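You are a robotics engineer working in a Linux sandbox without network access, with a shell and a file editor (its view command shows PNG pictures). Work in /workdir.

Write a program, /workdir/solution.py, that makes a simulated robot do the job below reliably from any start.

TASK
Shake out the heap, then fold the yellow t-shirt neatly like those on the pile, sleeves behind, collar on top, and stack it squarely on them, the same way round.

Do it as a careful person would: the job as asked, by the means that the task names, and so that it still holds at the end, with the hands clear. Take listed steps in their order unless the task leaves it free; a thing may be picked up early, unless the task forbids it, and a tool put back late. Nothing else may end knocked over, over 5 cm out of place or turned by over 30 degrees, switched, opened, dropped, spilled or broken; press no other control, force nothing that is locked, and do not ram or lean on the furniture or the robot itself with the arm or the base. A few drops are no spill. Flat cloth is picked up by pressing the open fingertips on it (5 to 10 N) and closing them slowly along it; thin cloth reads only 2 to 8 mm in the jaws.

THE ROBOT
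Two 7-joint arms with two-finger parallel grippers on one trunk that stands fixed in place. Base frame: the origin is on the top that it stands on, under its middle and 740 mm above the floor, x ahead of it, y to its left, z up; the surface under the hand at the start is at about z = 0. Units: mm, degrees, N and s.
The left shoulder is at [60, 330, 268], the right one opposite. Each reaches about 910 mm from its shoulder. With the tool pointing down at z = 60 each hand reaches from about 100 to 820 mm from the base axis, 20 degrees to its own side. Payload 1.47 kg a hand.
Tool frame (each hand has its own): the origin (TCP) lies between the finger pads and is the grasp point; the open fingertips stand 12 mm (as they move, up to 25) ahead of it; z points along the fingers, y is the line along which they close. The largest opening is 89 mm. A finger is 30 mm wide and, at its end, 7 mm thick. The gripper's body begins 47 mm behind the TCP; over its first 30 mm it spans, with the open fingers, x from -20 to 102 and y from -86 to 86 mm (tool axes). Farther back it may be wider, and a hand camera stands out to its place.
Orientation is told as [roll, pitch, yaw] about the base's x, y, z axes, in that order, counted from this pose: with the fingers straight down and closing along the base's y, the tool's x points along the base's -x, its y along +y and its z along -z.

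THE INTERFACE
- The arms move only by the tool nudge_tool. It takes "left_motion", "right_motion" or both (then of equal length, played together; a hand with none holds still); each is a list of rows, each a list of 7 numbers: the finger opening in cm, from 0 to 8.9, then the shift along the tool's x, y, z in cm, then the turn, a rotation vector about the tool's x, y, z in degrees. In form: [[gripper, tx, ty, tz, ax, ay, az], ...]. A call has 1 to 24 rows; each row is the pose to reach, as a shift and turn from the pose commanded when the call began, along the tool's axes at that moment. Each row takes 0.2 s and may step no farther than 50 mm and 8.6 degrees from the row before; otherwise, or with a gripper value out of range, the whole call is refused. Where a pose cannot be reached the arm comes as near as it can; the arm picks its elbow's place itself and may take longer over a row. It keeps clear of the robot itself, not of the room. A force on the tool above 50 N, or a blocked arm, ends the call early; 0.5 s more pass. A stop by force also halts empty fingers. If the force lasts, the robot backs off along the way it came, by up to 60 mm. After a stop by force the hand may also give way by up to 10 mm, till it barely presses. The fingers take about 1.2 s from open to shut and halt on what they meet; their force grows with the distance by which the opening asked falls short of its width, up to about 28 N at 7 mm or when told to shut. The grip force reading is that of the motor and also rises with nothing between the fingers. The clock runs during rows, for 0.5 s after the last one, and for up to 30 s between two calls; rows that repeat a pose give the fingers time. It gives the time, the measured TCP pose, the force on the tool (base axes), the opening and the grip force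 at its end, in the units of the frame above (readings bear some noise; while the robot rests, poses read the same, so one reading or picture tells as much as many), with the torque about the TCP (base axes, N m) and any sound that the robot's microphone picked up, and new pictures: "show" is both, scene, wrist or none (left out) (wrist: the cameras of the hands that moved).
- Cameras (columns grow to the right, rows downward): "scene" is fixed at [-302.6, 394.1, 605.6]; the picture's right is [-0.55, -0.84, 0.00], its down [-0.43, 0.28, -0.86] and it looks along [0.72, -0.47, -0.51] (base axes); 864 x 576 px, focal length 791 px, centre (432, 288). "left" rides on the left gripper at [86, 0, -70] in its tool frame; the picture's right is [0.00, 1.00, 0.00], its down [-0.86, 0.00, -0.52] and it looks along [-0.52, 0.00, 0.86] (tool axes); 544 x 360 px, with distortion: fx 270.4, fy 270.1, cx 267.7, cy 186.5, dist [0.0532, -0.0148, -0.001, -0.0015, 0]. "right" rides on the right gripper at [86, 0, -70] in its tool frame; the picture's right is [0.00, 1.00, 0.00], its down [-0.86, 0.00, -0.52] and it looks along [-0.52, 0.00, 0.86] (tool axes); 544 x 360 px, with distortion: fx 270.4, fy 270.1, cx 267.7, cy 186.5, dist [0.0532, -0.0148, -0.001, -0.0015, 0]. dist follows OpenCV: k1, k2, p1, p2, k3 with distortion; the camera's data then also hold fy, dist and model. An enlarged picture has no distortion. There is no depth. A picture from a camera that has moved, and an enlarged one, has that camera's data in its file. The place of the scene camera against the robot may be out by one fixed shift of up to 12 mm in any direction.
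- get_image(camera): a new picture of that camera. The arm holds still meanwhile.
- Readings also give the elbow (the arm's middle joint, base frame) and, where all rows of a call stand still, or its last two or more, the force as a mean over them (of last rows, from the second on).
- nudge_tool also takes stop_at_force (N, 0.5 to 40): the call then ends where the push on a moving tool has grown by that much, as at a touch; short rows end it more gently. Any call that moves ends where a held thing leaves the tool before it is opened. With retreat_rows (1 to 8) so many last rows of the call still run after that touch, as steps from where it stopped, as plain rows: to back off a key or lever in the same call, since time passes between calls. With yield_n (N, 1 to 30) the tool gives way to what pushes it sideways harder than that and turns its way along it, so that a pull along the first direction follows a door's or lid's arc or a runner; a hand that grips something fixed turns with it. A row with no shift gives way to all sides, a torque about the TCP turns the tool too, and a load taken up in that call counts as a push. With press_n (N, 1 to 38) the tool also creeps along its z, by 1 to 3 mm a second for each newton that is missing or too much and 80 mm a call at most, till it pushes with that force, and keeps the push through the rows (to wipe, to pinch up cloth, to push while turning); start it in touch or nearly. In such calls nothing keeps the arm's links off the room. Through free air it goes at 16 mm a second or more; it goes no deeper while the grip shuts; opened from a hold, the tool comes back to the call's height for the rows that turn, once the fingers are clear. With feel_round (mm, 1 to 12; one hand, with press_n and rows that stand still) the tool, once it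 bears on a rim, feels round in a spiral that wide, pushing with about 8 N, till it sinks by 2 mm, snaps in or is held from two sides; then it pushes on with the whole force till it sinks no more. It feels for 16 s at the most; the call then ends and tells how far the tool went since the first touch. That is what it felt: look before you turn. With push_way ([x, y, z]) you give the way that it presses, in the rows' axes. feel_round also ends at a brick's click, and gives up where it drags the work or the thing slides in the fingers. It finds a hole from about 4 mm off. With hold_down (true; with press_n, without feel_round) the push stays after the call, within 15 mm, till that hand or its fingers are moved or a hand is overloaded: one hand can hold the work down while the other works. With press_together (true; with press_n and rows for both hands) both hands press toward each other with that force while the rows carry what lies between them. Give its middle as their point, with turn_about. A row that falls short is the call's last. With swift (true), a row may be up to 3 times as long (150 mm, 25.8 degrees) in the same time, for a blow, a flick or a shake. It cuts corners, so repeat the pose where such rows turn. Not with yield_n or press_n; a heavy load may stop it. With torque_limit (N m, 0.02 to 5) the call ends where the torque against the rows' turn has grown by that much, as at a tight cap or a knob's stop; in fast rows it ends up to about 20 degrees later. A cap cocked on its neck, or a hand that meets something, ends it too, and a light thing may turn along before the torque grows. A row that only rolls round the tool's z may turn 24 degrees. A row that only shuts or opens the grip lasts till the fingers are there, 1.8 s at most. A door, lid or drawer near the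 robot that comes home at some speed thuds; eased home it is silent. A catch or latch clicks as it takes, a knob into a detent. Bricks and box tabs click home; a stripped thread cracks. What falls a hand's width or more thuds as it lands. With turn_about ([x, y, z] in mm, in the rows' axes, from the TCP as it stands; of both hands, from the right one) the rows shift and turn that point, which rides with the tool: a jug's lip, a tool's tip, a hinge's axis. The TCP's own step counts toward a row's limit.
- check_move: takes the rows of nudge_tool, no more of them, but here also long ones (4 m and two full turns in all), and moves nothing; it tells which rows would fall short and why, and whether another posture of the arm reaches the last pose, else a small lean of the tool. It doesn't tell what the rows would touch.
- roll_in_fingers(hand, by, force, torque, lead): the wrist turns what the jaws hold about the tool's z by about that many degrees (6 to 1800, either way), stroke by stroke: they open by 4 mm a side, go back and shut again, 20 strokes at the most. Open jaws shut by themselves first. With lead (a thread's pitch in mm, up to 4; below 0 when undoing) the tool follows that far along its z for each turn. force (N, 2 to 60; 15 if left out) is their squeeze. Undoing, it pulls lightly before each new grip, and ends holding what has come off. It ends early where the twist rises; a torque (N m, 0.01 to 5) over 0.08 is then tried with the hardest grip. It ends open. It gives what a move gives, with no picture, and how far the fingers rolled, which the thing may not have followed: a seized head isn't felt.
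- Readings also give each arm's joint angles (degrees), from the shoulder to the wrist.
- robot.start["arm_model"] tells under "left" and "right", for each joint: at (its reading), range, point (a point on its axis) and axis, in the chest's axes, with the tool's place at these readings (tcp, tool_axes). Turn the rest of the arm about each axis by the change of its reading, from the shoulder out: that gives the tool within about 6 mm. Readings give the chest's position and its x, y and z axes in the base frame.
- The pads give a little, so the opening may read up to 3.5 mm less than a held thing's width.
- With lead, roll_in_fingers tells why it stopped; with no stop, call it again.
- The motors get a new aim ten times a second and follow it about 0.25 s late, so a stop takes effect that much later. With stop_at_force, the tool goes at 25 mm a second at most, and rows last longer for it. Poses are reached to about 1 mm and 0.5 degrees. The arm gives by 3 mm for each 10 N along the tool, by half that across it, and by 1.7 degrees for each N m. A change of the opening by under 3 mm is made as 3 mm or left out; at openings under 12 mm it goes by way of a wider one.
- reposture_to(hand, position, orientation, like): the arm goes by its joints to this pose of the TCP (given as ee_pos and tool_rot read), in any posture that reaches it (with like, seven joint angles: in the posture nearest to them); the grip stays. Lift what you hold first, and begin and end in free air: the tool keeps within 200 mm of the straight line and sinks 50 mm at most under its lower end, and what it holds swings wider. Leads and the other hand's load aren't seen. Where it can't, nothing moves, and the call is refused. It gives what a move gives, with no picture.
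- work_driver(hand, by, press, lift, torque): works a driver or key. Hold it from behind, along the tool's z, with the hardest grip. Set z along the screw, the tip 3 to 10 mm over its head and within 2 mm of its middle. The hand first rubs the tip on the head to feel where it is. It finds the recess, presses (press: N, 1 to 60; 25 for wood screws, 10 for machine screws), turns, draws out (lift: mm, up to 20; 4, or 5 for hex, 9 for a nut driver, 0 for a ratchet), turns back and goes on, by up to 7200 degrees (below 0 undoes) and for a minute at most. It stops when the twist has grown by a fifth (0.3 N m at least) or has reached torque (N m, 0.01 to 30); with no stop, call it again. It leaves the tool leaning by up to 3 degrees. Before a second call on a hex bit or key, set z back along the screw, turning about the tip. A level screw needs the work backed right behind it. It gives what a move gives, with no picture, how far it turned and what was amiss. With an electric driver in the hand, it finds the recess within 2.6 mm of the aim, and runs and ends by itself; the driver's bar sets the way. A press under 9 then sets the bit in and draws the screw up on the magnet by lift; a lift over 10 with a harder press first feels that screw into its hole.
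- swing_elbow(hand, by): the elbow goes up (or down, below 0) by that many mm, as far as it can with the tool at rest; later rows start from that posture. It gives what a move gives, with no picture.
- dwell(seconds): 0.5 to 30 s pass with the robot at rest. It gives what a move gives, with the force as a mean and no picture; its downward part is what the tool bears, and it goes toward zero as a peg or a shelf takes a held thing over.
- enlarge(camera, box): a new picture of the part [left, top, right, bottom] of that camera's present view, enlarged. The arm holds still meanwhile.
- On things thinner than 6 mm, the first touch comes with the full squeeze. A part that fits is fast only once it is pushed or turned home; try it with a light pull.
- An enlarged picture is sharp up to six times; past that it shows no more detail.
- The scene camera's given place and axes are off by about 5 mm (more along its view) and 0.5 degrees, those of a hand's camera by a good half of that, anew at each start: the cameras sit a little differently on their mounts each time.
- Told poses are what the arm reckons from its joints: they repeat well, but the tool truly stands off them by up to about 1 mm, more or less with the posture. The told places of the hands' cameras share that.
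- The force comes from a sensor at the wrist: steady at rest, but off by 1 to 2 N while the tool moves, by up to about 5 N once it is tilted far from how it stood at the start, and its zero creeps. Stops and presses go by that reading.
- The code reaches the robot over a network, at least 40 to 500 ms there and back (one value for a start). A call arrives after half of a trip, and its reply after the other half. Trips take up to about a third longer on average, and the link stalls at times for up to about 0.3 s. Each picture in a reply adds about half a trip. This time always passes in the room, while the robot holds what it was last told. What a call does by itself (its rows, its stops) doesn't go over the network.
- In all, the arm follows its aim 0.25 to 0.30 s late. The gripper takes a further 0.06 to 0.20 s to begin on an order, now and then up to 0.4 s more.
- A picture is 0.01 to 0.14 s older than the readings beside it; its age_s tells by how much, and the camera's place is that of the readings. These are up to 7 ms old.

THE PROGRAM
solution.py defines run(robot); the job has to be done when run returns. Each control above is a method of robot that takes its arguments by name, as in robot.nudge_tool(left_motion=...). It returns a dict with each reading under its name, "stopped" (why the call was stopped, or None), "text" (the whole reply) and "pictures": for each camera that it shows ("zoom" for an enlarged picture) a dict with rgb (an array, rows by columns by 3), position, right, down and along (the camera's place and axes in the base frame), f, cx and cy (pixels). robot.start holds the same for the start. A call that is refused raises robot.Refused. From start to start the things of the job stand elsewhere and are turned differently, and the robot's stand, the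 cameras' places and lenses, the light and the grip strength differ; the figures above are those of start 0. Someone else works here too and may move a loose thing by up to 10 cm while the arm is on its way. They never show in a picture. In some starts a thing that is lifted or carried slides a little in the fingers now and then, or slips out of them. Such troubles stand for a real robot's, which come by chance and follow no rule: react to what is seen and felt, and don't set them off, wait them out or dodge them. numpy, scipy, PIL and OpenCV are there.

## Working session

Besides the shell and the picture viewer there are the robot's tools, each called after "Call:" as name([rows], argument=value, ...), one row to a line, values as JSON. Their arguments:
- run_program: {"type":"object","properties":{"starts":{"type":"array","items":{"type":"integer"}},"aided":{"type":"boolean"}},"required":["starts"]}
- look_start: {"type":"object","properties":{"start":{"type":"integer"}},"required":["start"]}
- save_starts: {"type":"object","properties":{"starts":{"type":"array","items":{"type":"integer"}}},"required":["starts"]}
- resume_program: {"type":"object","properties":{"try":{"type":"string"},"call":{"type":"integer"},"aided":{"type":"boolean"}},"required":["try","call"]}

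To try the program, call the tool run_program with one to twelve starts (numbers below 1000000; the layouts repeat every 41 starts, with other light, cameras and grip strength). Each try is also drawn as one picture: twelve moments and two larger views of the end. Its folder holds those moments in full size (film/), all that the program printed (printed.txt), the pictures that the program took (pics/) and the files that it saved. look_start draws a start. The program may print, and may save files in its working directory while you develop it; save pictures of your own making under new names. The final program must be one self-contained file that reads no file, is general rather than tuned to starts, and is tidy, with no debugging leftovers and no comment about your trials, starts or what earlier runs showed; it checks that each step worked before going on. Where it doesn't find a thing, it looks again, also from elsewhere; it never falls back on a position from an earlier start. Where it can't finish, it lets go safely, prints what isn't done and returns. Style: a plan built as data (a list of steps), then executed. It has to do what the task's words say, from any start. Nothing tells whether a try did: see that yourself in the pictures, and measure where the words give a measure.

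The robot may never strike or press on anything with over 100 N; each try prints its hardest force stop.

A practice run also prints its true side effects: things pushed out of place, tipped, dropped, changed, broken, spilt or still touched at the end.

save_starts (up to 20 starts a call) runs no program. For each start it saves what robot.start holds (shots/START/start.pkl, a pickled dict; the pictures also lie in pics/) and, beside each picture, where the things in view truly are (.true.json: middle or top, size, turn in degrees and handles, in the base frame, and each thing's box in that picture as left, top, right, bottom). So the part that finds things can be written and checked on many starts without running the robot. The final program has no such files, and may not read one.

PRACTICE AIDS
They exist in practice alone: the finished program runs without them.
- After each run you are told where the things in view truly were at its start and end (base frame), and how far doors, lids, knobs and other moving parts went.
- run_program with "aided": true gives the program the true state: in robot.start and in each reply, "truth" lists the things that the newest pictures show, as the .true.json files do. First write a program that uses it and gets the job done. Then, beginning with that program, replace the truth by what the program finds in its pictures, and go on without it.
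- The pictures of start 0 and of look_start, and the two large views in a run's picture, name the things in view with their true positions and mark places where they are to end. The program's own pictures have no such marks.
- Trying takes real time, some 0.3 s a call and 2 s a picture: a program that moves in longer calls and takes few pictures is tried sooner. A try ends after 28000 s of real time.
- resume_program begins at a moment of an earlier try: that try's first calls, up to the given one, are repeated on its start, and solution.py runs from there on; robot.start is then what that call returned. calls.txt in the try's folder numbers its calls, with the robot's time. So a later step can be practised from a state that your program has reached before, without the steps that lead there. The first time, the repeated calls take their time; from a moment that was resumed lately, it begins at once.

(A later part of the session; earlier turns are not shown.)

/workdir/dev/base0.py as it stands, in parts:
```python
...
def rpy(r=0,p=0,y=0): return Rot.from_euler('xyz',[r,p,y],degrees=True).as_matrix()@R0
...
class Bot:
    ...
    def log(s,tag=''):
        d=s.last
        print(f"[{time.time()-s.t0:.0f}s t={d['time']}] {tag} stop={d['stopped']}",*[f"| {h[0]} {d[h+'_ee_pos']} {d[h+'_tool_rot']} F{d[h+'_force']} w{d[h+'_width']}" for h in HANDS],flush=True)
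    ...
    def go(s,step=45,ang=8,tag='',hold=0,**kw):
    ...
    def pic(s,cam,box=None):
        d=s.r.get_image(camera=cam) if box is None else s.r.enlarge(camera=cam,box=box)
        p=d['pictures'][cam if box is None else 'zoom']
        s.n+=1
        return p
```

Call:
run_program(starts=[0,4], aided=true)

```text
start 0: the program ran to its end; ended at 19 s after 13 calls; force stops 0; side effects: none; picture: runs/004_start0/film.png
truly, at the start (base frame, mm): yellow t-shirt middle [227.0, 42.0, 32.0], its own corners (two of the hem, then the upper outer ends) [[223.0, 121.0, 1.0], [232.0, 49.0, 1.0], [129.0, -7.0, 1.0], [304.0, 97.0, 1.0]], the middle of its top edge [205.0, -42.0, 5.0], 20% lying open; folded yellow t-shirt middle [305.0, 506.0, 31.0], turned -88.0 degrees; folded yellow t-shirt middle [315.0, 511.0, 10.0], turned -91.0 degrees
truly, at the end (base frame, mm): yellow t-shirt middle [227.0, 42.0, 32.0], its own corners (two of the hem, then the upper outer ends) [[223.0, 121.0, 1.0], [232.0, 49.0, 1.0], [129.0, -7.0, 1.0], [304.0, 97.0, 1.0]], the middle of its top edge [205.0, -42.0, 5.0], 20% lying open; folded yellow t-shirt middle [305.0, 506.0, 31.0], turned -88.0 degrees; folded yellow t-shirt middle [315.0, 511.0, 10.0], turned -91.0 degrees
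/workdir/runs/004_start0 ['.link', 'solution.py', 'printed.txt', 'pics'] 2
[2s t=3.0]  stop=None | l [398.1, 236.0, 265.3] [0.0, -0.1, 0.0] F[0.1, 0.0, 0.0] w88.8 | r [350.1, -348.8, 350.0] [0.0, 0.0, 0.0] F[0.3, 0.1, 0.0] w88.8
[3s t=4.9]  stop=None | l [329.1, 38.7, 350.7] [0.4, 30.7, 0.1] F[-0.3, -0.2, -0.1] w88.8 | r [350.1, -348.9, 350.1] [0.0, 0.0, 0.0] F[0.1, -0.1, 0.0] w88.8
(358, 544, 3) {'position': array([292.6,  40.5, 454.1]), 'right': array([ 9.0e-04,  1.0e+00, -2.7e-03]), 'down': array([ 1.e+00, -9.e-04,  3.e-04]), 'along': array([ 3.0e-04, -2.7e-03, -1.0e+00]), 'f': 540.8, 'cx': 263.0, 'cy': 191.7, 'age_s': 0.042}
[5s t=4.9]  stop=None | l [329.1, 38.7, 350.7] [0.4, 30.7, 0.1] F[-0.3, -0.2, -0.1] w88.8 | r [350.1, -348.9, 350.1] [0.0, 0.0, 0.0] F[0.1, -0.1, 0.0] w88.8
(358, 544, 3) {'position': array([292.6,  40.5, 454.1]), 'right': array([ 9.0e-04,  1.0e+00, -2.6e-03]), 'down': array([ 1.e+00, -9.e-04,  5.e-04]), 'along': array([ 5.0e-04, -2.6e-03, -1.0e+00]), 'f': 274.3, 'cx': 266.8, 'cy': 185.0, 'age_s': 0.02}
[6s t=4.9]  stop=None | l [329.1, 38.7, 350.7] [0.4, 30.7, 0.1] F[-0.3, -0.2, -0.1] w88.8 | r [350.1, -348.9, 350.1] [0.0, 0.0, 0.0] F[0.1, -0.1, 0.0] w88.8
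[8s t=8.5]  stop=None | l [378.6, 41.6, 482.3] [-0.3, 31.0, 0.0] F[0.0, -0.1, 0.1] w88.8 | r [350.3, -348.6, 350.0] [0.0, 0.0, 0.0] F[0.0, -0.1, 0.1] w88.8
[12s t=14.3]  stop=None | l [399.5, 499.1, 400.6] [-0.2, 31.1, -0.1] F[-0.1, -0.1, 0.0] w88.8 | r [350.1, -348.8, 350.0] [0.0, 0.0, 0.0] F[0.1, 0.0, 0.1] w88.8
[16s t=17.5]  stop=None | l [379.9, 500.4, 199.9] [-0.1, 31.3, 0.0] F[-0.1, 0.3, 0.2] w88.8 | r [350.1, -348.8, 350.0] [0.0, 0.0, 0.0] F[0.0, 0.0, 0.1] w88.8
time: 17.5
left_ee_pos: [379.9, 500.4, 199.9]
left_tool_rot: [-0.1, 31.3, 0.0]
left_force: [-0.1, 0.3, 0.2]
left_wrist_torque: [-0.03, 0.0, 0.02]
left_width: 88.8
left_gripper_force: 0.1
left_joint angles: [-92.9, 57.6, 98.1, 110.4, -46.4, 115.2, -159.4]
left_elbow: [100.0, 576.1, 431.1]
right_ee_pos: [350.1, -348.8, 350.0]
right_tool_rot: [0.0, 0.0, 0.0]
right_force: [0.0, 0.0, 0.1]
right_wrist_torque: [-0.01, 0.01, 0.0]
right_width: 88.8
right_gripper_force: 0.0
right_joint angles: [25.6, -39.3, -19.4, 128.6, -12.2, 89.2, -169.5]
right_elbow: [-64.9, -409.1, 526.0]
left joints allow a turn about the tool's z of: [40.0, -360.0]
chest position: [-0.0, 0.0, 268.1]
chest axes: [[1.0, 0.0, 0.0], [0.0, 1.0, 0.0], [0.0, 0.0, 1.0]]

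start 4: the program ran to its end; ended at 16 s after 13 calls; force stops 0; side effects: none; picture: runs/004_start4/film.png
truly, at the start (base frame, mm): yellow t-shirt middle [223.0, 8.0, 32.0], its own corners (two of the hem, then the upper outer ends) [[227.0, -71.0, 1.0], [218.0, 1.0, 1.0], [321.0, 57.0, 1.0], [146.0, -47.0, 1.0]], the middle of its top edge [245.0, 92.0, 5.0], 20% lying open
truly, at the end (base frame, mm): yellow t-shirt middle [223.0, 8.0, 32.0], its own corners (two of the hem, then the upper outer ends) [[227.0, -71.0, 1.0], [218.0, 1.0, 1.0], [321.0, 57.0, 1.0], [146.0, -47.0, 1.0]], the middle of its top edge [245.0, 92.0, 5.0], 20% lying open; folded yellow t-shirt middle [151.0, -535.0, 31.0], turned 99.0 degrees; folded yellow t-shirt middle [140.0, -546.0, 10.0], turned 96.0 degrees
/workdir/runs/004_start4 ['.link', 'solution.py', 'printed.txt', 'pics'] 2
[2s t=1.9]  stop=None | l [349.6, 350.1, 350.5] [-0.1, 0.0, 0.0] F[-0.6, 0.0, 0.0] w89.0 | r [431.2, -167.3, 271.5] [0.0, 0.0, 0.0] F[-0.1, -0.2, 0.0] w89.0
[3s t=3.7]  stop=None | l [349.6, 350.3, 350.4] [0.0, 0.0, 0.0] F[-0.7, 0.1, -0.2] w89.0 | r [330.4, -40.2, 350.3] [0.1, 30.7, 0.1] F[1.1, 0.4, 0.1] w89.0
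(358, 544, 3) {'position': array([291.1, -40. , 452.6]), 'right': array([-6.0e-04,  1.0e+00,  1.5e-03]), 'down': array([1.0e+00, 6.0e-04, 4.3e-03]), 'along': array([ 0.0043,  0.0015, -1.    ]), 'f': 540.8, 'cx': 263.0, 'cy': 191.7, 'age_s': 0.051}
[5s t=3.7]  stop=None | l [349.6, 350.3, 350.4] [0.0, 0.0, 0.0] F[-0.7, 0.1, -0.2] w89.0 | r [330.4, -40.2, 350.3] [0.1, 30.7, 0.1] F[1.1, 0.4, 0.1] w89.0
(358, 544, 3) {'position': array([291.1, -40. , 452.6]), 'right': array([-6.0e-04,  1.0e+00,  1.5e-03]), 'down': array([1.0e+00, 6.0e-04, 4.3e-03]), 'along': array([ 0.0043,  0.0015, -1.    ]), 'f': 274.3, 'cx': 266.8, 'cy': 185.0, 'age_s': 0.039}
[6s t=3.7]  stop=None | l [349.6, 350.3, 350.4] [0.0, 0.0, 0.0] F[-0.7, 0.1, -0.2] w89.0 | r [330.4, -40.2, 350.3] [0.1, 30.7, 0.1] F[1.1, 0.4, 0.1] w89.0
[8s t=7.0]  stop=None | l [349.7, 350.1, 350.3] [0.0, 0.0, 0.0] F[-0.4, 0.3, 0.0] w89.0 | r [376.4, -39.7, 482.3] [0.0, 31.0, 0.0] F[0.5, 0.6, 0.0] w89.0
[12s t=11.7]  stop=None | l [349.7, 350.1, 350.2] [0.0, 0.0, 0.0] F[-0.4, 0.0, -0.1] w89.0 | r [399.2, -500.7, 400.1] [0.3, 31.0, 0.0] F[0.5, 1.0, -0.1] w89.0
[15s t=14.5]  stop=None | l [349.6, 350.1, 350.2] [0.0, 0.0, 0.0] F[-0.4, 0.1, -0.1] w89.0 | r [379.5, -500.2, 199.9] [-0.2, 31.4, 0.0] F[0.9, 0.7, 0.0] w89.0
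time: 14.5
left_ee_pos: [349.6, 350.1, 350.2]
left_tool_rot: [0.0, 0.0, 0.0]
left_force: [-0.4, 0.1, -0.1]
left_wrist_torque: [-0.02, -0.07, -0.01]
left_width: 89.0
left_gripper_force: 0.0
left_joint angles: [30.5, -40.6, -22.6, 128.4, -14.4, 90.0, -167.1]
left_elbow: [-62.0, 425.0, 522.2]
right_ee_pos: [379.5, -500.2, 199.9]
right_tool_rot: [-0.2, 31.4, 0.0]
right_force: [0.9, 0.7, 0.0]
right_wrist_torque: [-0.07, 0.12, 0.06]
right_width: 89.0
right_gripper_force: 0.0
right_joint angles: [-92.8, 57.4, 98.0, 110.4, -46.4, 115.3, -159.4]
right_elbow: [99.8, -575.2, 431.9]
right joints allow a turn about the tool's z of: [360.0, -40.0]
chest position: [0.1, -0.1, 268.0]
chest axes: [[1.0, 0.0, 0.0], [0.0, 1.0, 0.0], [0.0, 0.0, 1.0]]
```

```bash
cd /workdir; ls -R runs/004_start0 | head -60; cat runs/004_start0/calls.txt; cat > dev/sheet.py <<'EOF'
import sys,glob
from PIL import Image, ImageDraw
out=sys.argv[1]; cols=int(sys.argv[2]); w=int(sys.argv[3]); fs=sys.argv[4:]
h=w*2//3
im=Image.new('RGB',(cols*w,((len(fs)+cols-1)//cols)*h))
for i,f in enumerate(fs):
    a=Image.open(f).convert('RGB'); k=min(w/a.width,h/a.height); a=a.resize((int(a.width*k),int(a.height*k)),Image.LANCZOS)
    im.paste(a,((i%cols)*w,(i//cols)*h)); ImageDraw.Draw(im).text(((i%cols)*w+4,(i//cols)*h+4),'/'.join(f.split('/')[-3:]),fill='cyan')
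im.save(out,quality=90)
EOF
python3 dev/sheet.py pics/a.jpg 3 600 runs/004_start0/pics/0{0[1-9],1*}*.png
```

```text
runs/004_start0:
calls.txt
film
film.png
pics
printed.txt
solution.py

runs/004_start0/film:
00_0s.png
01_0s.png
02_5s.png
03_5s.png
04_5s.png
05_14s.png
06_14s.png
07_18s.png
08_18s.png
09_18s.png
10_19s.png
11_19s.png

runs/004_start0/pics:
000_left.json
000_left.png
000_right.json
000_right.png
000_scene.json
000_scene.png
003_left.json
003_left.png
005_zoom.json
005_zoom.png
006_zoom.json
006_zoom.png
008_left.json
008_left.png
011_left.json
011_left.png
012_zoom.json
012_zoom.png
014_zoom.json
014_zoom.png
015_scene.json
015_scene.png
1 3.0 s nudge_tool
2 4.9 s nudge_tool
3 5.3 s get_image
4 5.9 s enlarge
5 6.5 s enlarge
6 8.5 s nudge_tool
7 8.9 s get_image
8 14.3 s nudge_tool
9 14.7 s get_image
10 15.3 s enlarge
11 17.5 s nudge_tool
12 17.9 s enlarge
13 18.5 s get_image
```

View /workdir/pics/a.jpg

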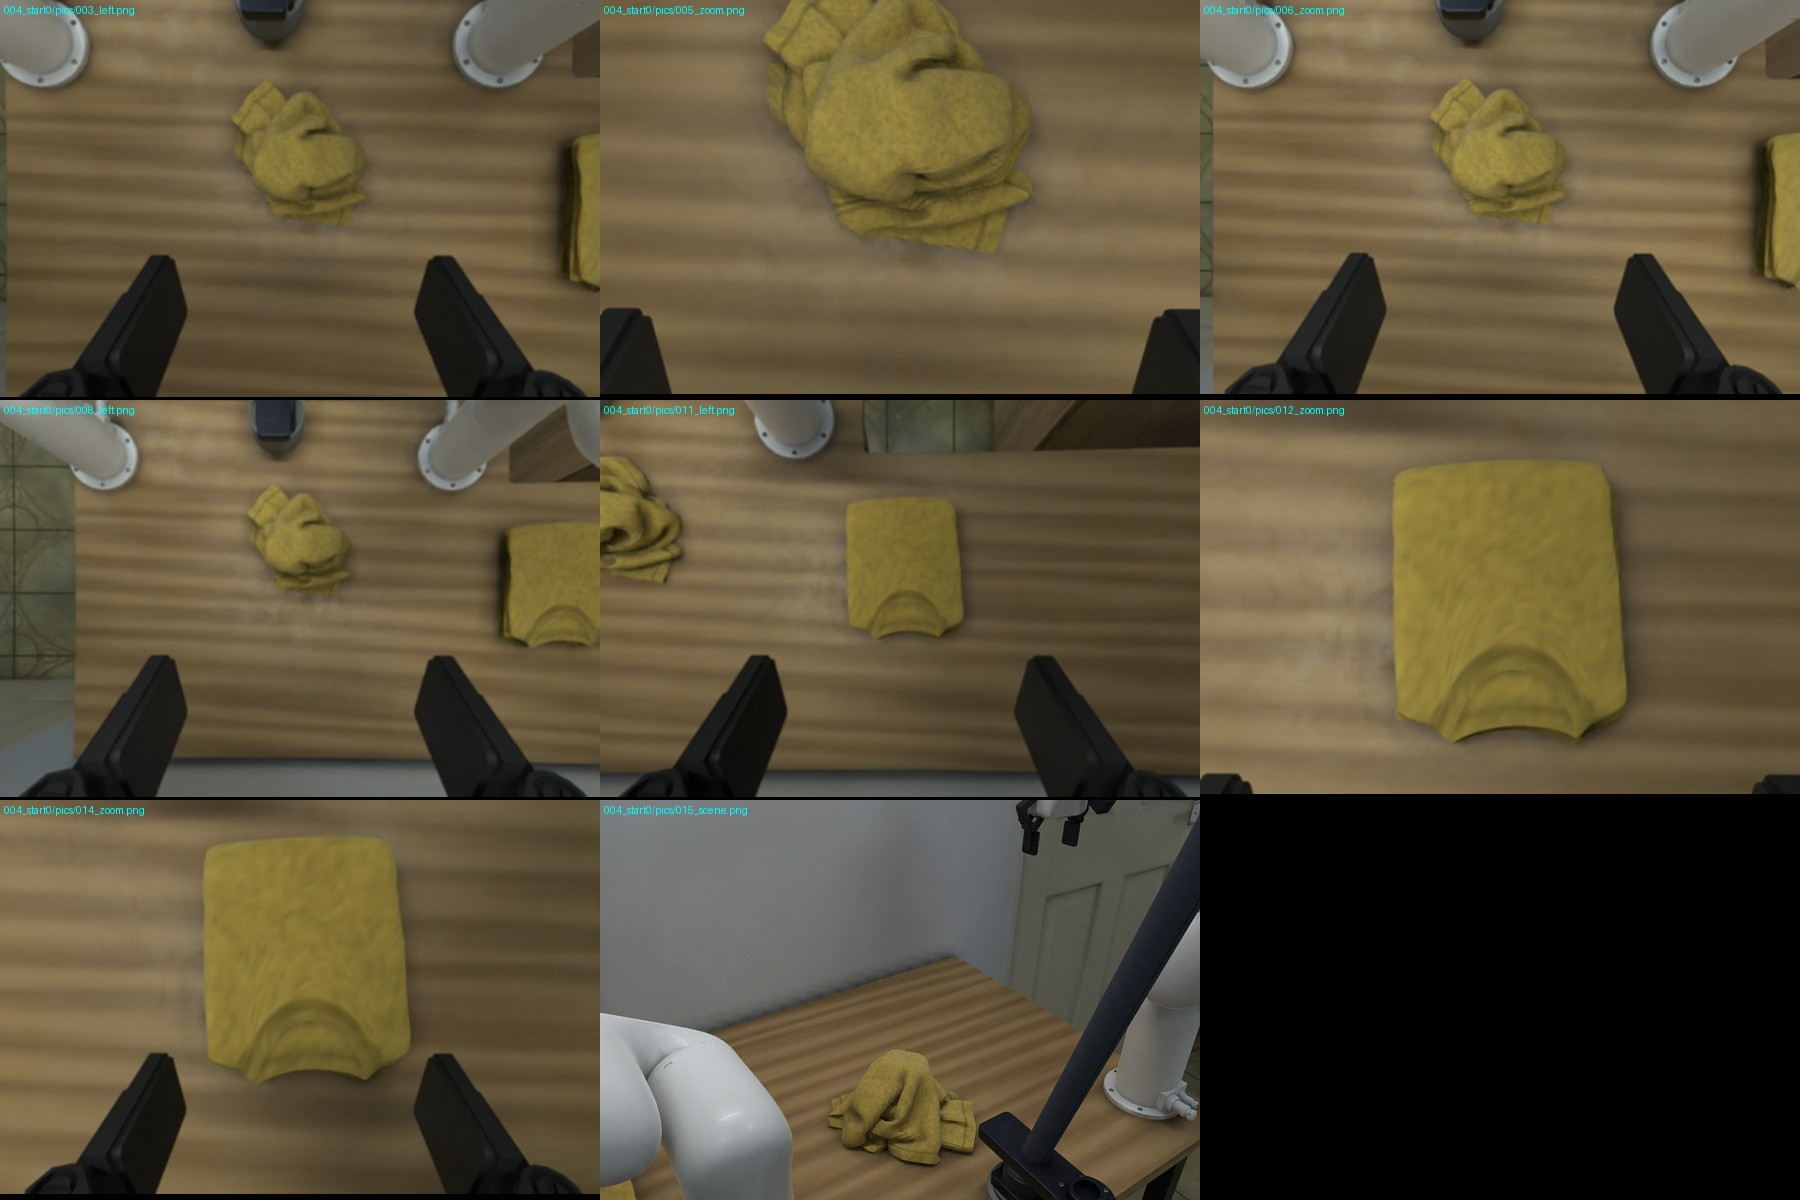

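View /workdir/runs/004_start4/film.png

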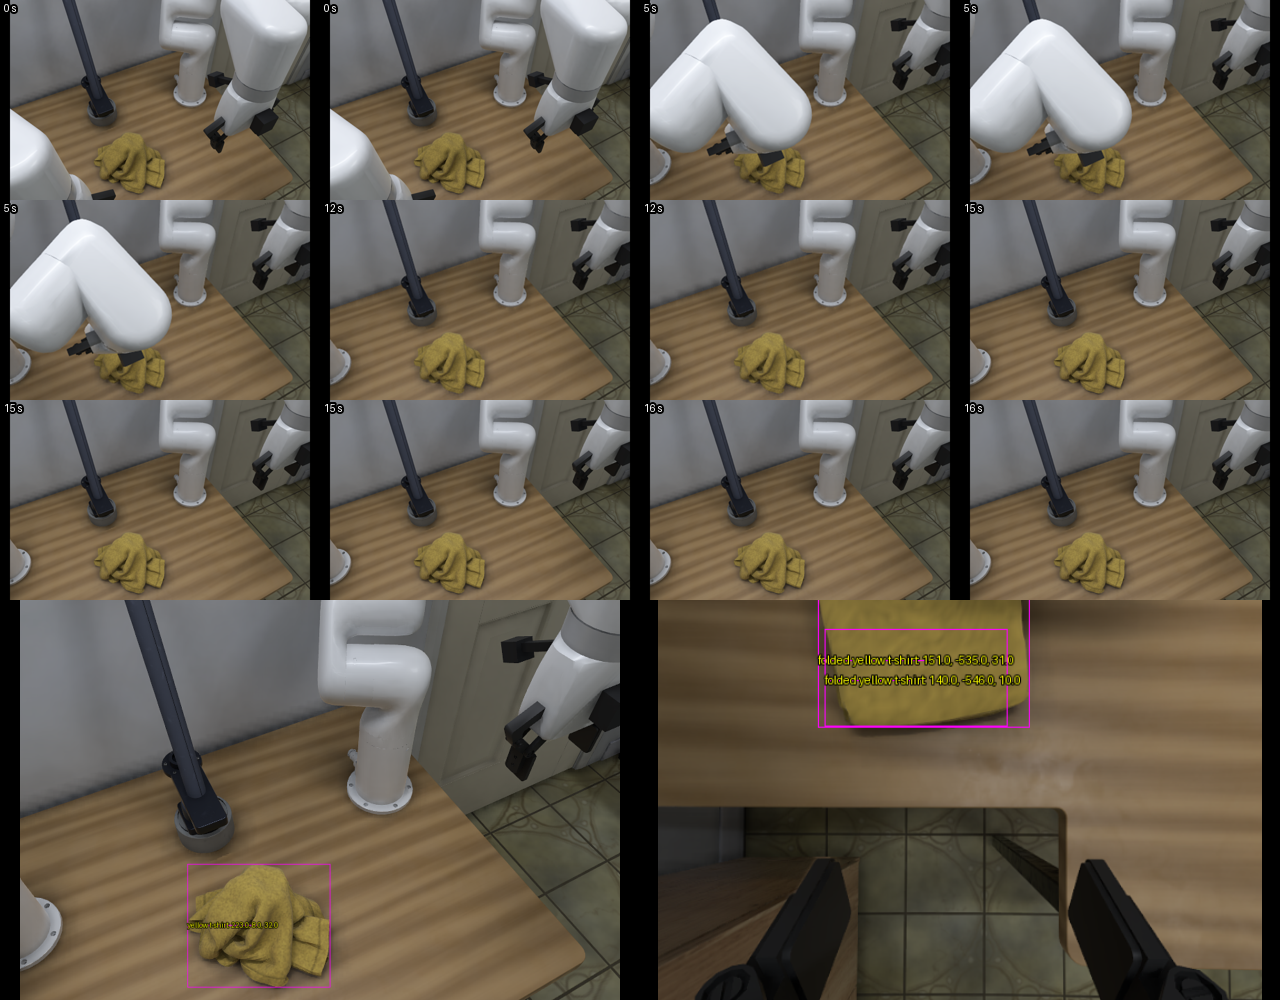

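```bash
cd /workdir; cat dev/base0.py > solution.py; cat >> solution.py <<'EOF'
def run(robot):
    b=Bot(robot)
    b.go(left=((350,330,400),rpy(0,31,0)),right=((350,-330,400),rpy(0,31,0)))
    b.pic('left'); b.pic('right')
    b.go(left=((520,250,420),rpy(0,31,0)),right=((520,-250,420),rpy(0,31,0)))
    b.pic('left'); b.pic('right')
    b.go(left=((250,600,420),rpy(0,31,0)),right=((250,-600,420),rpy(0,31,0)))
    b.pic('left'); b.pic('right')
    b.go(left=((350,330,400),rpy(0,0,0)),right=((350,-330,400),rpy(0,0,0)))
    t=robot.start['truth']; print(t)
    t=[x for x in t if x['name']=='yellow t-shirt'][0]
    c=np.array(t['centre'])
    b.go(left=[((c[0],c[1],200),rpy(),8.9),((c[0],c[1],60),)],tag='down')
    b.pic('scene')
    b.go(left=(None,None,0),hold=6,tag='close')
    b.pic('scene')
    b.go(left=[((c[0]+50,c[1],300),),((350,100,550),)],tag='lift')
    print(b.last['text'], b.last.get('truth'))
    b.pic('scene')
    b.go(right=((350,-400,250),rpy(0,0,90)),tag='look')
    b.pic('right'); b.pic('left')
    b.log()
EOF
```

```text
(no output)
```

Call:
run_program(starts=[0,4], aided=true)

```text
start 0: the program ran to its end; ended at 34 s after 19 calls; force stops 0; side effects: child tee is still touched; picture: runs/005_start0/film.png
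truly, at the start (base frame, mm): yellow t-shirt middle [227.0, 42.0, 32.0], its own corners (two of the hem, then the upper outer ends) [[223.0, 121.0, 1.0], [232.0, 49.0, 1.0], [129.0, -7.0, 1.0], [304.0, 97.0, 1.0]], the middle of its top edge [205.0, -42.0, 5.0], 20% lying open; folded yellow t-shirt middle [305.0, 506.0, 31.0], turned -88.0 degrees; folded yellow t-shirt middle [315.0, 511.0, 10.0], turned -91.0 degrees
truly, at the end (base frame, mm): yellow t-shirt middle [345.0, 105.0, 470.0], its own corners (two of the hem, then the upper outer ends) [[343.0, 141.0, 407.0], [351.0, 109.0, 461.0], [274.0, 69.0, 394.0], [384.0, 152.0, 315.0]], the middle of its top edge [331.0, 70.0, 392.0], 12% lying open
.0, -6.0, 8.0], [183.0, -56.0, 2.0], [327.0, 113.0, 4.0], [278.0, 143.0, 4.0]], 'top_z': 111.0, 'own_corners': [[223.0, 121.0, 1.0], [232.0, 49.0, 1.0], [129.0, -7.0, 1.0], [304.0, 97.0, 1.0]], 'lies_open': 0.2, 'neck': [205.0, -42.0, 5.0]}, {'name': 'folded yellow t-shirt', 'centre': [305.0, 506.0, 31.0], 'size': [189.0, 229.0, 21.0], 'yaw': -88.0, 'tilt': 0, 'foot_top_z': [21.0, 42.0]}, {'name': 'folded yellow t-shirt', 'centre': [315.0, 511.0, 10.0], 'size': [189.0, 229.0, 21.0], 'yaw': -91.0, 'tilt': 0, 'foot_top_z': [-2.0, 22.0]}]
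[17s t=19.4] down stop=None | l [227.3, 41.7, 61.1] [0.0, 0.0, -0.1] F[0.0, -0.1, 0.7] w88.8 | r [349.1, -330.3, 400.8] [0.2, -0.1, 0.3] F[0.1, -0.5, 0.0] w88.8
[65s t=25.2] close stop=None | l [227.7, 41.8, 60.9] [-0.3, -0.1, -0.3] F[0.3, -0.4, 1.1] w12.3 | r [349.1, -330.3, 400.8] [0.2, -0.1, 0.3] F[0.0, -0.4, 0.1] w88.8
[110s t=29.2] lift stop=None | l [349.4, 98.8, 550.2] [-0.3, 0.0, 0.0] F[0.2, -0.3, -0.8] w12.3 | r [349.1, -330.2, 400.9] [0.2, -0.1, 0.3] F[0.0, -0.3, 0.1] w88.8
time: 29.2
left_ee_pos: [349.4, 98.8, 550.2]
left_tool_rot: [-0.3, 0.0, 0.0]
left_force: [0.2, -0.3, -0.8]
left_wrist_torque: [0.08, 0.03, -0.04]
left_width: 12.3
left_gripper_force: 24.8
left_joint angles: [108.2, -9.4, -57.7, 65.2, -8.9, 119.3, -133.6]
left_elbow: [107.9, 335.0, 561.9]
right_ee_pos: [349.1, -330.2, 400.9]
right_tool_rot: [0.2, -0.1, 0.3]
right_force: [0.0, -0.3, 0.1]
right_wrist_torque: [0.04, -0.01, -0.01]
right_width: 88.8
right_gripper_force: 0.1
right_joint angles: [83.6, -59.7, -37.6, 115.3, -35.1, 113.6, -133.8]
right_elbow: [65.9, -563.9, 452.2]
left joints allow a turn about the tool's z of: [80.0, -310.0]
chest position: [-0.0, 0.0, 268.1]
chest axes: [[1.0, 0.0, 0.0], [0.0, 1.0, 0.0], [0.0, 0.0, 1.0]]
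hardest press of base, trunk or arm so far: 69 N
stops so far: 1 [{'name': 'yellow t-shirt', 'centre': [345.0, 105.0, 470.0], 'corners': [[268.0, 133.0, 451.0], [283.0, 41.0, 412.0], [412.0, 91.0, 542.0], [338.0, 186.0, 392.0]], 'top_z': 571.0, 'own_corners': [[342.0, 142.0, 407.0], [351.0, 109.0, 462.0], [272.0, 70.0, 395.0], [385.0, 155.0, 315.0]], 'lies_open': 0.12, 'neck': [332.0, 67.0, 392.0]}]
[146s t=33.0] look stop=None | l [349.7, 98.8, 549.9] [-0.2, 0.0, 0.0] F[0.1, -0.2, -0.5] w12.3 | r [349.8, -387.6, 276.4] [0.2, 0.2, 74.1] F[-0.1, -0.2, 0.2] w88.8
[157s t=33.0]  stop=None | l [349.7, 98.8, 549.9] [-0.2, 0.0, 0.0] F[0.1, -0.2, -0.5] w12.3 | r [349.8, -387.6, 276.4] [0.2, 0.2, 74.1] F[-0.1, -0.2, 0.2] w88.8

start 4: the program ran to its end; ended at 32 s after 19 calls; force stops 0; side effects: child tee is still touched; picture: runs/005_start4/film.png
truly, at the start (base frame, mm): yellow t-shirt middle [223.0, 8.0, 32.0], its own corners (two of the hem, then the upper outer ends) [[227.0, -71.0, 1.0], [218.0, 1.0, 1.0], [321.0, 57.0, 1.0], [146.0, -47.0, 1.0]], the middle of its top edge [245.0, 92.0, 5.0], 20% lying open
truly, at the end (base frame, mm): yellow t-shirt middle [356.0, 95.0, 472.0], its own corners (two of the hem, then the upper outer ends) [[357.0, 59.0, 407.0], [349.0, 93.0, 467.0], [430.0, 126.0, 403.0], [318.0, 48.0, 316.0]], the middle of its top edge [370.0, 132.0, 400.0], 12% lying open; folded yellow t-shirt middle [151.0, -535.0, 31.0], turned 99.0 degrees
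l [249.2, 599.7, 420.3] [0.0, 31.1, 0.3] F[-0.3, -0.4, -0.2] w89.0 | r [250.1, -599.8, 419.8] [-0.1, 31.0, 0.0] F[0.8, 0.6, -0.1] w89.0
[12s t=14.0]  stop=None | l [348.9, 329.6, 400.0] [0.1, -0.2, -0.3] F[-0.3, -0.2, -0.1] w89.0 | r [350.5, -329.8, 400.3] [-0.2, 0.1, 0.2] F[0.0, -0.3, 0.0] w89.0
[{'name': 'yellow t-shirt', 'centre': [223.0, 8.0, 32.0], 'corners': [[340.0, 55.0, 8.0], [267.0, 106.0, 2.0], [123.0, -63.0, 4.0], [172.0, -93.0, 4.0]], 'top_z': 111.0, 'own_corners': [[227.0, -71.0, 1.0], [218.0, 1.0, 1.0], [321.0, 57.0, 1.0], [146.0, -47.0, 1.0]], 'lies_open': 0.2, 'neck': [245.0, 92.0, 5.0]}]
[15s t=17.4] down stop=None | l [223.9, 8.3, 59.7] [0.2, 0.1, -0.1] F[-0.3, 0.2, 0.3] w89.0 | r [350.9, -330.1, 400.3] [0.0, -0.1, 0.2] F[0.3, -0.1, -0.1] w89.0
[61s t=22.9] close stop=None | l [222.9, 7.3, 60.5] [0.1, 0.0, 0.3] F[-0.1, 0.5, 1.3] w12.8 | r [350.9, -330.1, 400.3] [0.0, -0.1, 0.2] F[0.3, -0.1, -0.1] w89.0
[102s t=26.9] lift stop=None | l [350.5, 101.2, 549.3] [0.0, 0.0, 0.1] F[-0.4, -0.2, -0.4] w12.5 | r [350.9, -330.1, 400.3] [0.0, 0.0, 0.2] F[0.4, -0.3, 0.0] w89.0
time: 26.9
left_ee_pos: [350.5, 101.2, 549.3]
left_tool_rot: [0.0, 0.0, 0.1]
left_force: [-0.4, -0.2, -0.4]
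left_wrist_torque: [0.0, -0.04, -0.05]
left_width: 12.5
left_gripper_force: 26.2
left_joint angles: [110.7, -10.4, -59.0, 65.5, -10.1, 119.5, -132.8]
left_elbow: [111.0, 337.9, 561.1]
right_ee_pos: [350.9, -330.1, 400.3]
right_tool_rot: [0.0, 0.0, 0.2]
right_force: [0.4, -0.3, 0.0]
right_wrist_torque: [0.05, 0.06, 0.0]
right_width: 89.0
right_gripper_force: 0.1
right_joint angles: [84.5, -59.9, -37.9, 115.1, -35.6, 113.9, -133.2]
right_elbow: [69.9, -565.1, 450.9]
left joints allow a turn about the tool's z of: [80.0, -310.0]
chest position: [0.1, -0.1, 268.0]
chest axes: [[1.0, 0.0, 0.0], [0.0, 1.0, 0.0], [0.0, 0.0, 1.0]] [{'name': 'yellow t-shirt', 'centre': [356.0, 96.0, 472.0], 'corners': [[430.0, 68.0, 449.0], [432.0, 153.0, 450.0], [287.0, 109.0, 542.0], [329.0, 37.0, 331.0]], 'top_z': 571.0, 'own_corners': [[356.0, 61.0, 406.0], [348.0, 94.0, 467.0], [428.0, 130.0, 403.0], [317.0, 56.0, 316.0]], 'lies_open': 0.11, 'neck': [369.0, 134.0, 400.0]}]
[141s t=31.2] look stop=None | l [350.6, 100.9, 549.1] [0.0, 0.0, 0.1] F[-0.4, 0.1, -0.7] w12.5 | r [348.6, -388.1, 277.0] [0.2, 0.0, 73.9] F[0.0, -0.1, -0.1] w89.0
[151s t=31.2]  stop=None | l [350.6, 100.9, 549.1] [0.0, 0.0, 0.1] F[-0.4, 0.1, -0.7] w12.5 | r [348.6, -388.1, 277.0] [0.2, 0.0, 73.9] F[0.0, -0.1, -0.1] w89.0
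```

```bash
cd /workdir; head -8 runs/005_start0/printed.txt | cut -c1-260; cat > dev/ortho.py <<'EOF'
import json,glob,sys
import numpy as np, cv2
def load(f):
    d=json.load(open(f[:-4]+'.json')); d['rgb']=cv2.imread(f)[:,:,::-1].copy()
    for k in('position','right','down','along'): d[k]=np.array(d[k],float)
    return d
def proj(c,P):
    q=P-c['position']; z=q@c['along']; x=q@c['right']/z; y=q@c['down']/z
    if 'dist' in c:
        k1,k2,p1,p2,k3=c['dist']; r=np.minimum(x*x+y*y,2.5); a=1+k1*r+k2*r*r+k3*r**3
        x,y=x*a+2*p1*x*y+p2*(r+2*x*x),y*a+p1*(r+2*y*y)+2*p2*x*y
    u=c['f']*x+c['cx']; v=c.get('fy',c['f'])*y+c['cy']
    return np.where(z>0,u,-1),np.where(z>0,v,-1)
def ortho(c,X,Y,z=0):
    u,v=proj(c,np.stack([X,Y,X*0+z],-1))
    im=cv2.remap(c['rgb'],u.astype('f4'),v.astype('f4'),cv2.INTER_LINEAR)
    h,w=c['rgb'].shape[:2]; ok=(u>=0)&(u<w-1)&(v>=0)&(v<h-1)
    return im,ok,u,v
if __name__=='__main__':
    out=[]
    for run in sys.argv[1:]:
        X,Y=np.meshgrid(np.arange(900,-300,-1.5),np.arange(1200,-1200,-1.5),indexing='ij')
        best=np.zeros(X.shape); M=np.zeros(X.shape+(3,),'u1')
        fs=sorted(glob.glob(run+'/pics/*t.png'))[2:8]
        for f in fs:
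            c=load(f); im,ok,u,v=ortho(c,X,Y)
            fing=(v>222)&(((u>20)&(u<180))|((u>365)&(u<530)))
            w=ok*(~fing)*1/(1+np.hypot(u-272,v-180))
            M[w>best]=im[w>best]; best=np.maximum(w,best)
        for x in range(-200,900,100):
            r=int((900-x)/1.5); M[r,::4]=255; cv2.putText(M,str(x),(0,r),0,.4,(0,255,255))
        for y in range(-1100,1200,100):
            r=int((1200-y)/1.5); M[::4,r]=255; cv2.putText(M,str(y),(r,10),0,.4,(0,255,255))
        out.append(M)
    cv2.imwrite('pics/a.jpg',np.vstack(out)[:,:,::-1])
EOF
python3 dev/ortho.py runs/005_start0 runs/005_start4; ls runs/005_start0/pics/*.png;  python3 dev/sheet.py pics/b.jpg 3 600 $(ls runs/005_start0/pics/*.png | tail -5) $(ls runs/005_start4/pics/*.png | tail -4)
```

```text
[1s t=2.2]  stop=None | l [350.1, 329.6, 400.1] [-0.3, 30.8, -0.1] F[0.0, -0.2, -0.2] w88.8 | r [350.4, -329.2, 399.9] [0.4, 30.7, 0.2] F[0.3, 0.2, -0.3] w88.8
[5s t=7.2]  stop=stopped in row 5 (right hand): the arm was blocked (hand on something outside); the commanded pose is now the measured one | l [478.8, 272.0, 418.8] [0.0, 31.2, 0.2] F[0.0, -0.1, 0.0] w88.8 | r [466.4, -272.5, 418.8] [-0.3, 31.5, -0.4] F[0.0, 
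[9s t=11.9]  stop=None | l [251.5, 600.4, 420.1] [0.0, 31.4, 0.2] F[0.0, -0.1, 0.0] w88.8 | r [250.1, -599.6, 419.7] [-0.1, 31.1, -0.2] F[-0.3, -0.1, 0.1] w88.8
[12s t=15.8]  stop=None | l [348.7, 329.6, 399.5] [0.1, 0.0, -0.2] F[0.1, 0.0, 0.2] w88.8 | r [349.2, -330.3, 401.1] [0.1, -0.1, 0.3] F[0.0, -0.1, 0.0] w88.8
[{'name': 'yellow t-shirt', 'centre': [227.0, 42.0, 32.0], 'corners': [[110.0, -6.0, 8.0], [183.0, -56.0, 2.0], [327.0, 113.0, 4.0], [278.0, 143.0, 4.0]], 'top_z': 111.0, 'own_corners': [[223.0, 121.0, 1.0], [232.0, 49.0, 1.0], [129.0, -7.0, 1.0], [304.0, 97.0
[17s t=19.4] down stop=None | l [227.3, 41.7, 61.1] [0.0, 0.0, -0.1] F[0.0, -0.1, 0.7] w88.8 | r [349.1, -330.3, 400.8] [0.2, -0.1, 0.3] F[0.1, -0.5, 0.0] w88.8
[65s t=25.2] close stop=None | l [227.7, 41.8, 60.9] [-0.3, -0.1, -0.3] F[0.3, -0.4, 1.1] w12.3 | r [349.1, -330.3, 400.8] [0.2, -0.1, 0.3] F[0.0, -0.4, 0.1] w88.8
[110s t=29.2] lift stop=None | l [349.4, 98.8, 550.2] [-0.3, 0.0, 0.0] F[0.2, -0.3, -0.8] w12.3 | r [349.1, -330.2, 400.9] [0.2, -0.1, 0.3] F[0.0, -0.3, 0.1] w88.8
runs/005_start0/pics/000_left.png
runs/005_start0/pics/000_right.png
runs/005_start0/pics/000_scene.png
runs/005_start0/pics/002_left.png
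runs/005_start0/pics/003_right.png
runs/005_start0/pics/006_left.png
runs/005_start0/pics/007_right.png
runs/005_start0/pics/009_left.png
runs/005_start0/pics/011_right.png
runs/005_start0/pics/015_scene.png
runs/005_start0/pics/018_scene.png
runs/005_start0/pics/020_scene.png
runs/005_start0/pics/022_right.png
runs/005_start0/pics/023_left.png
```

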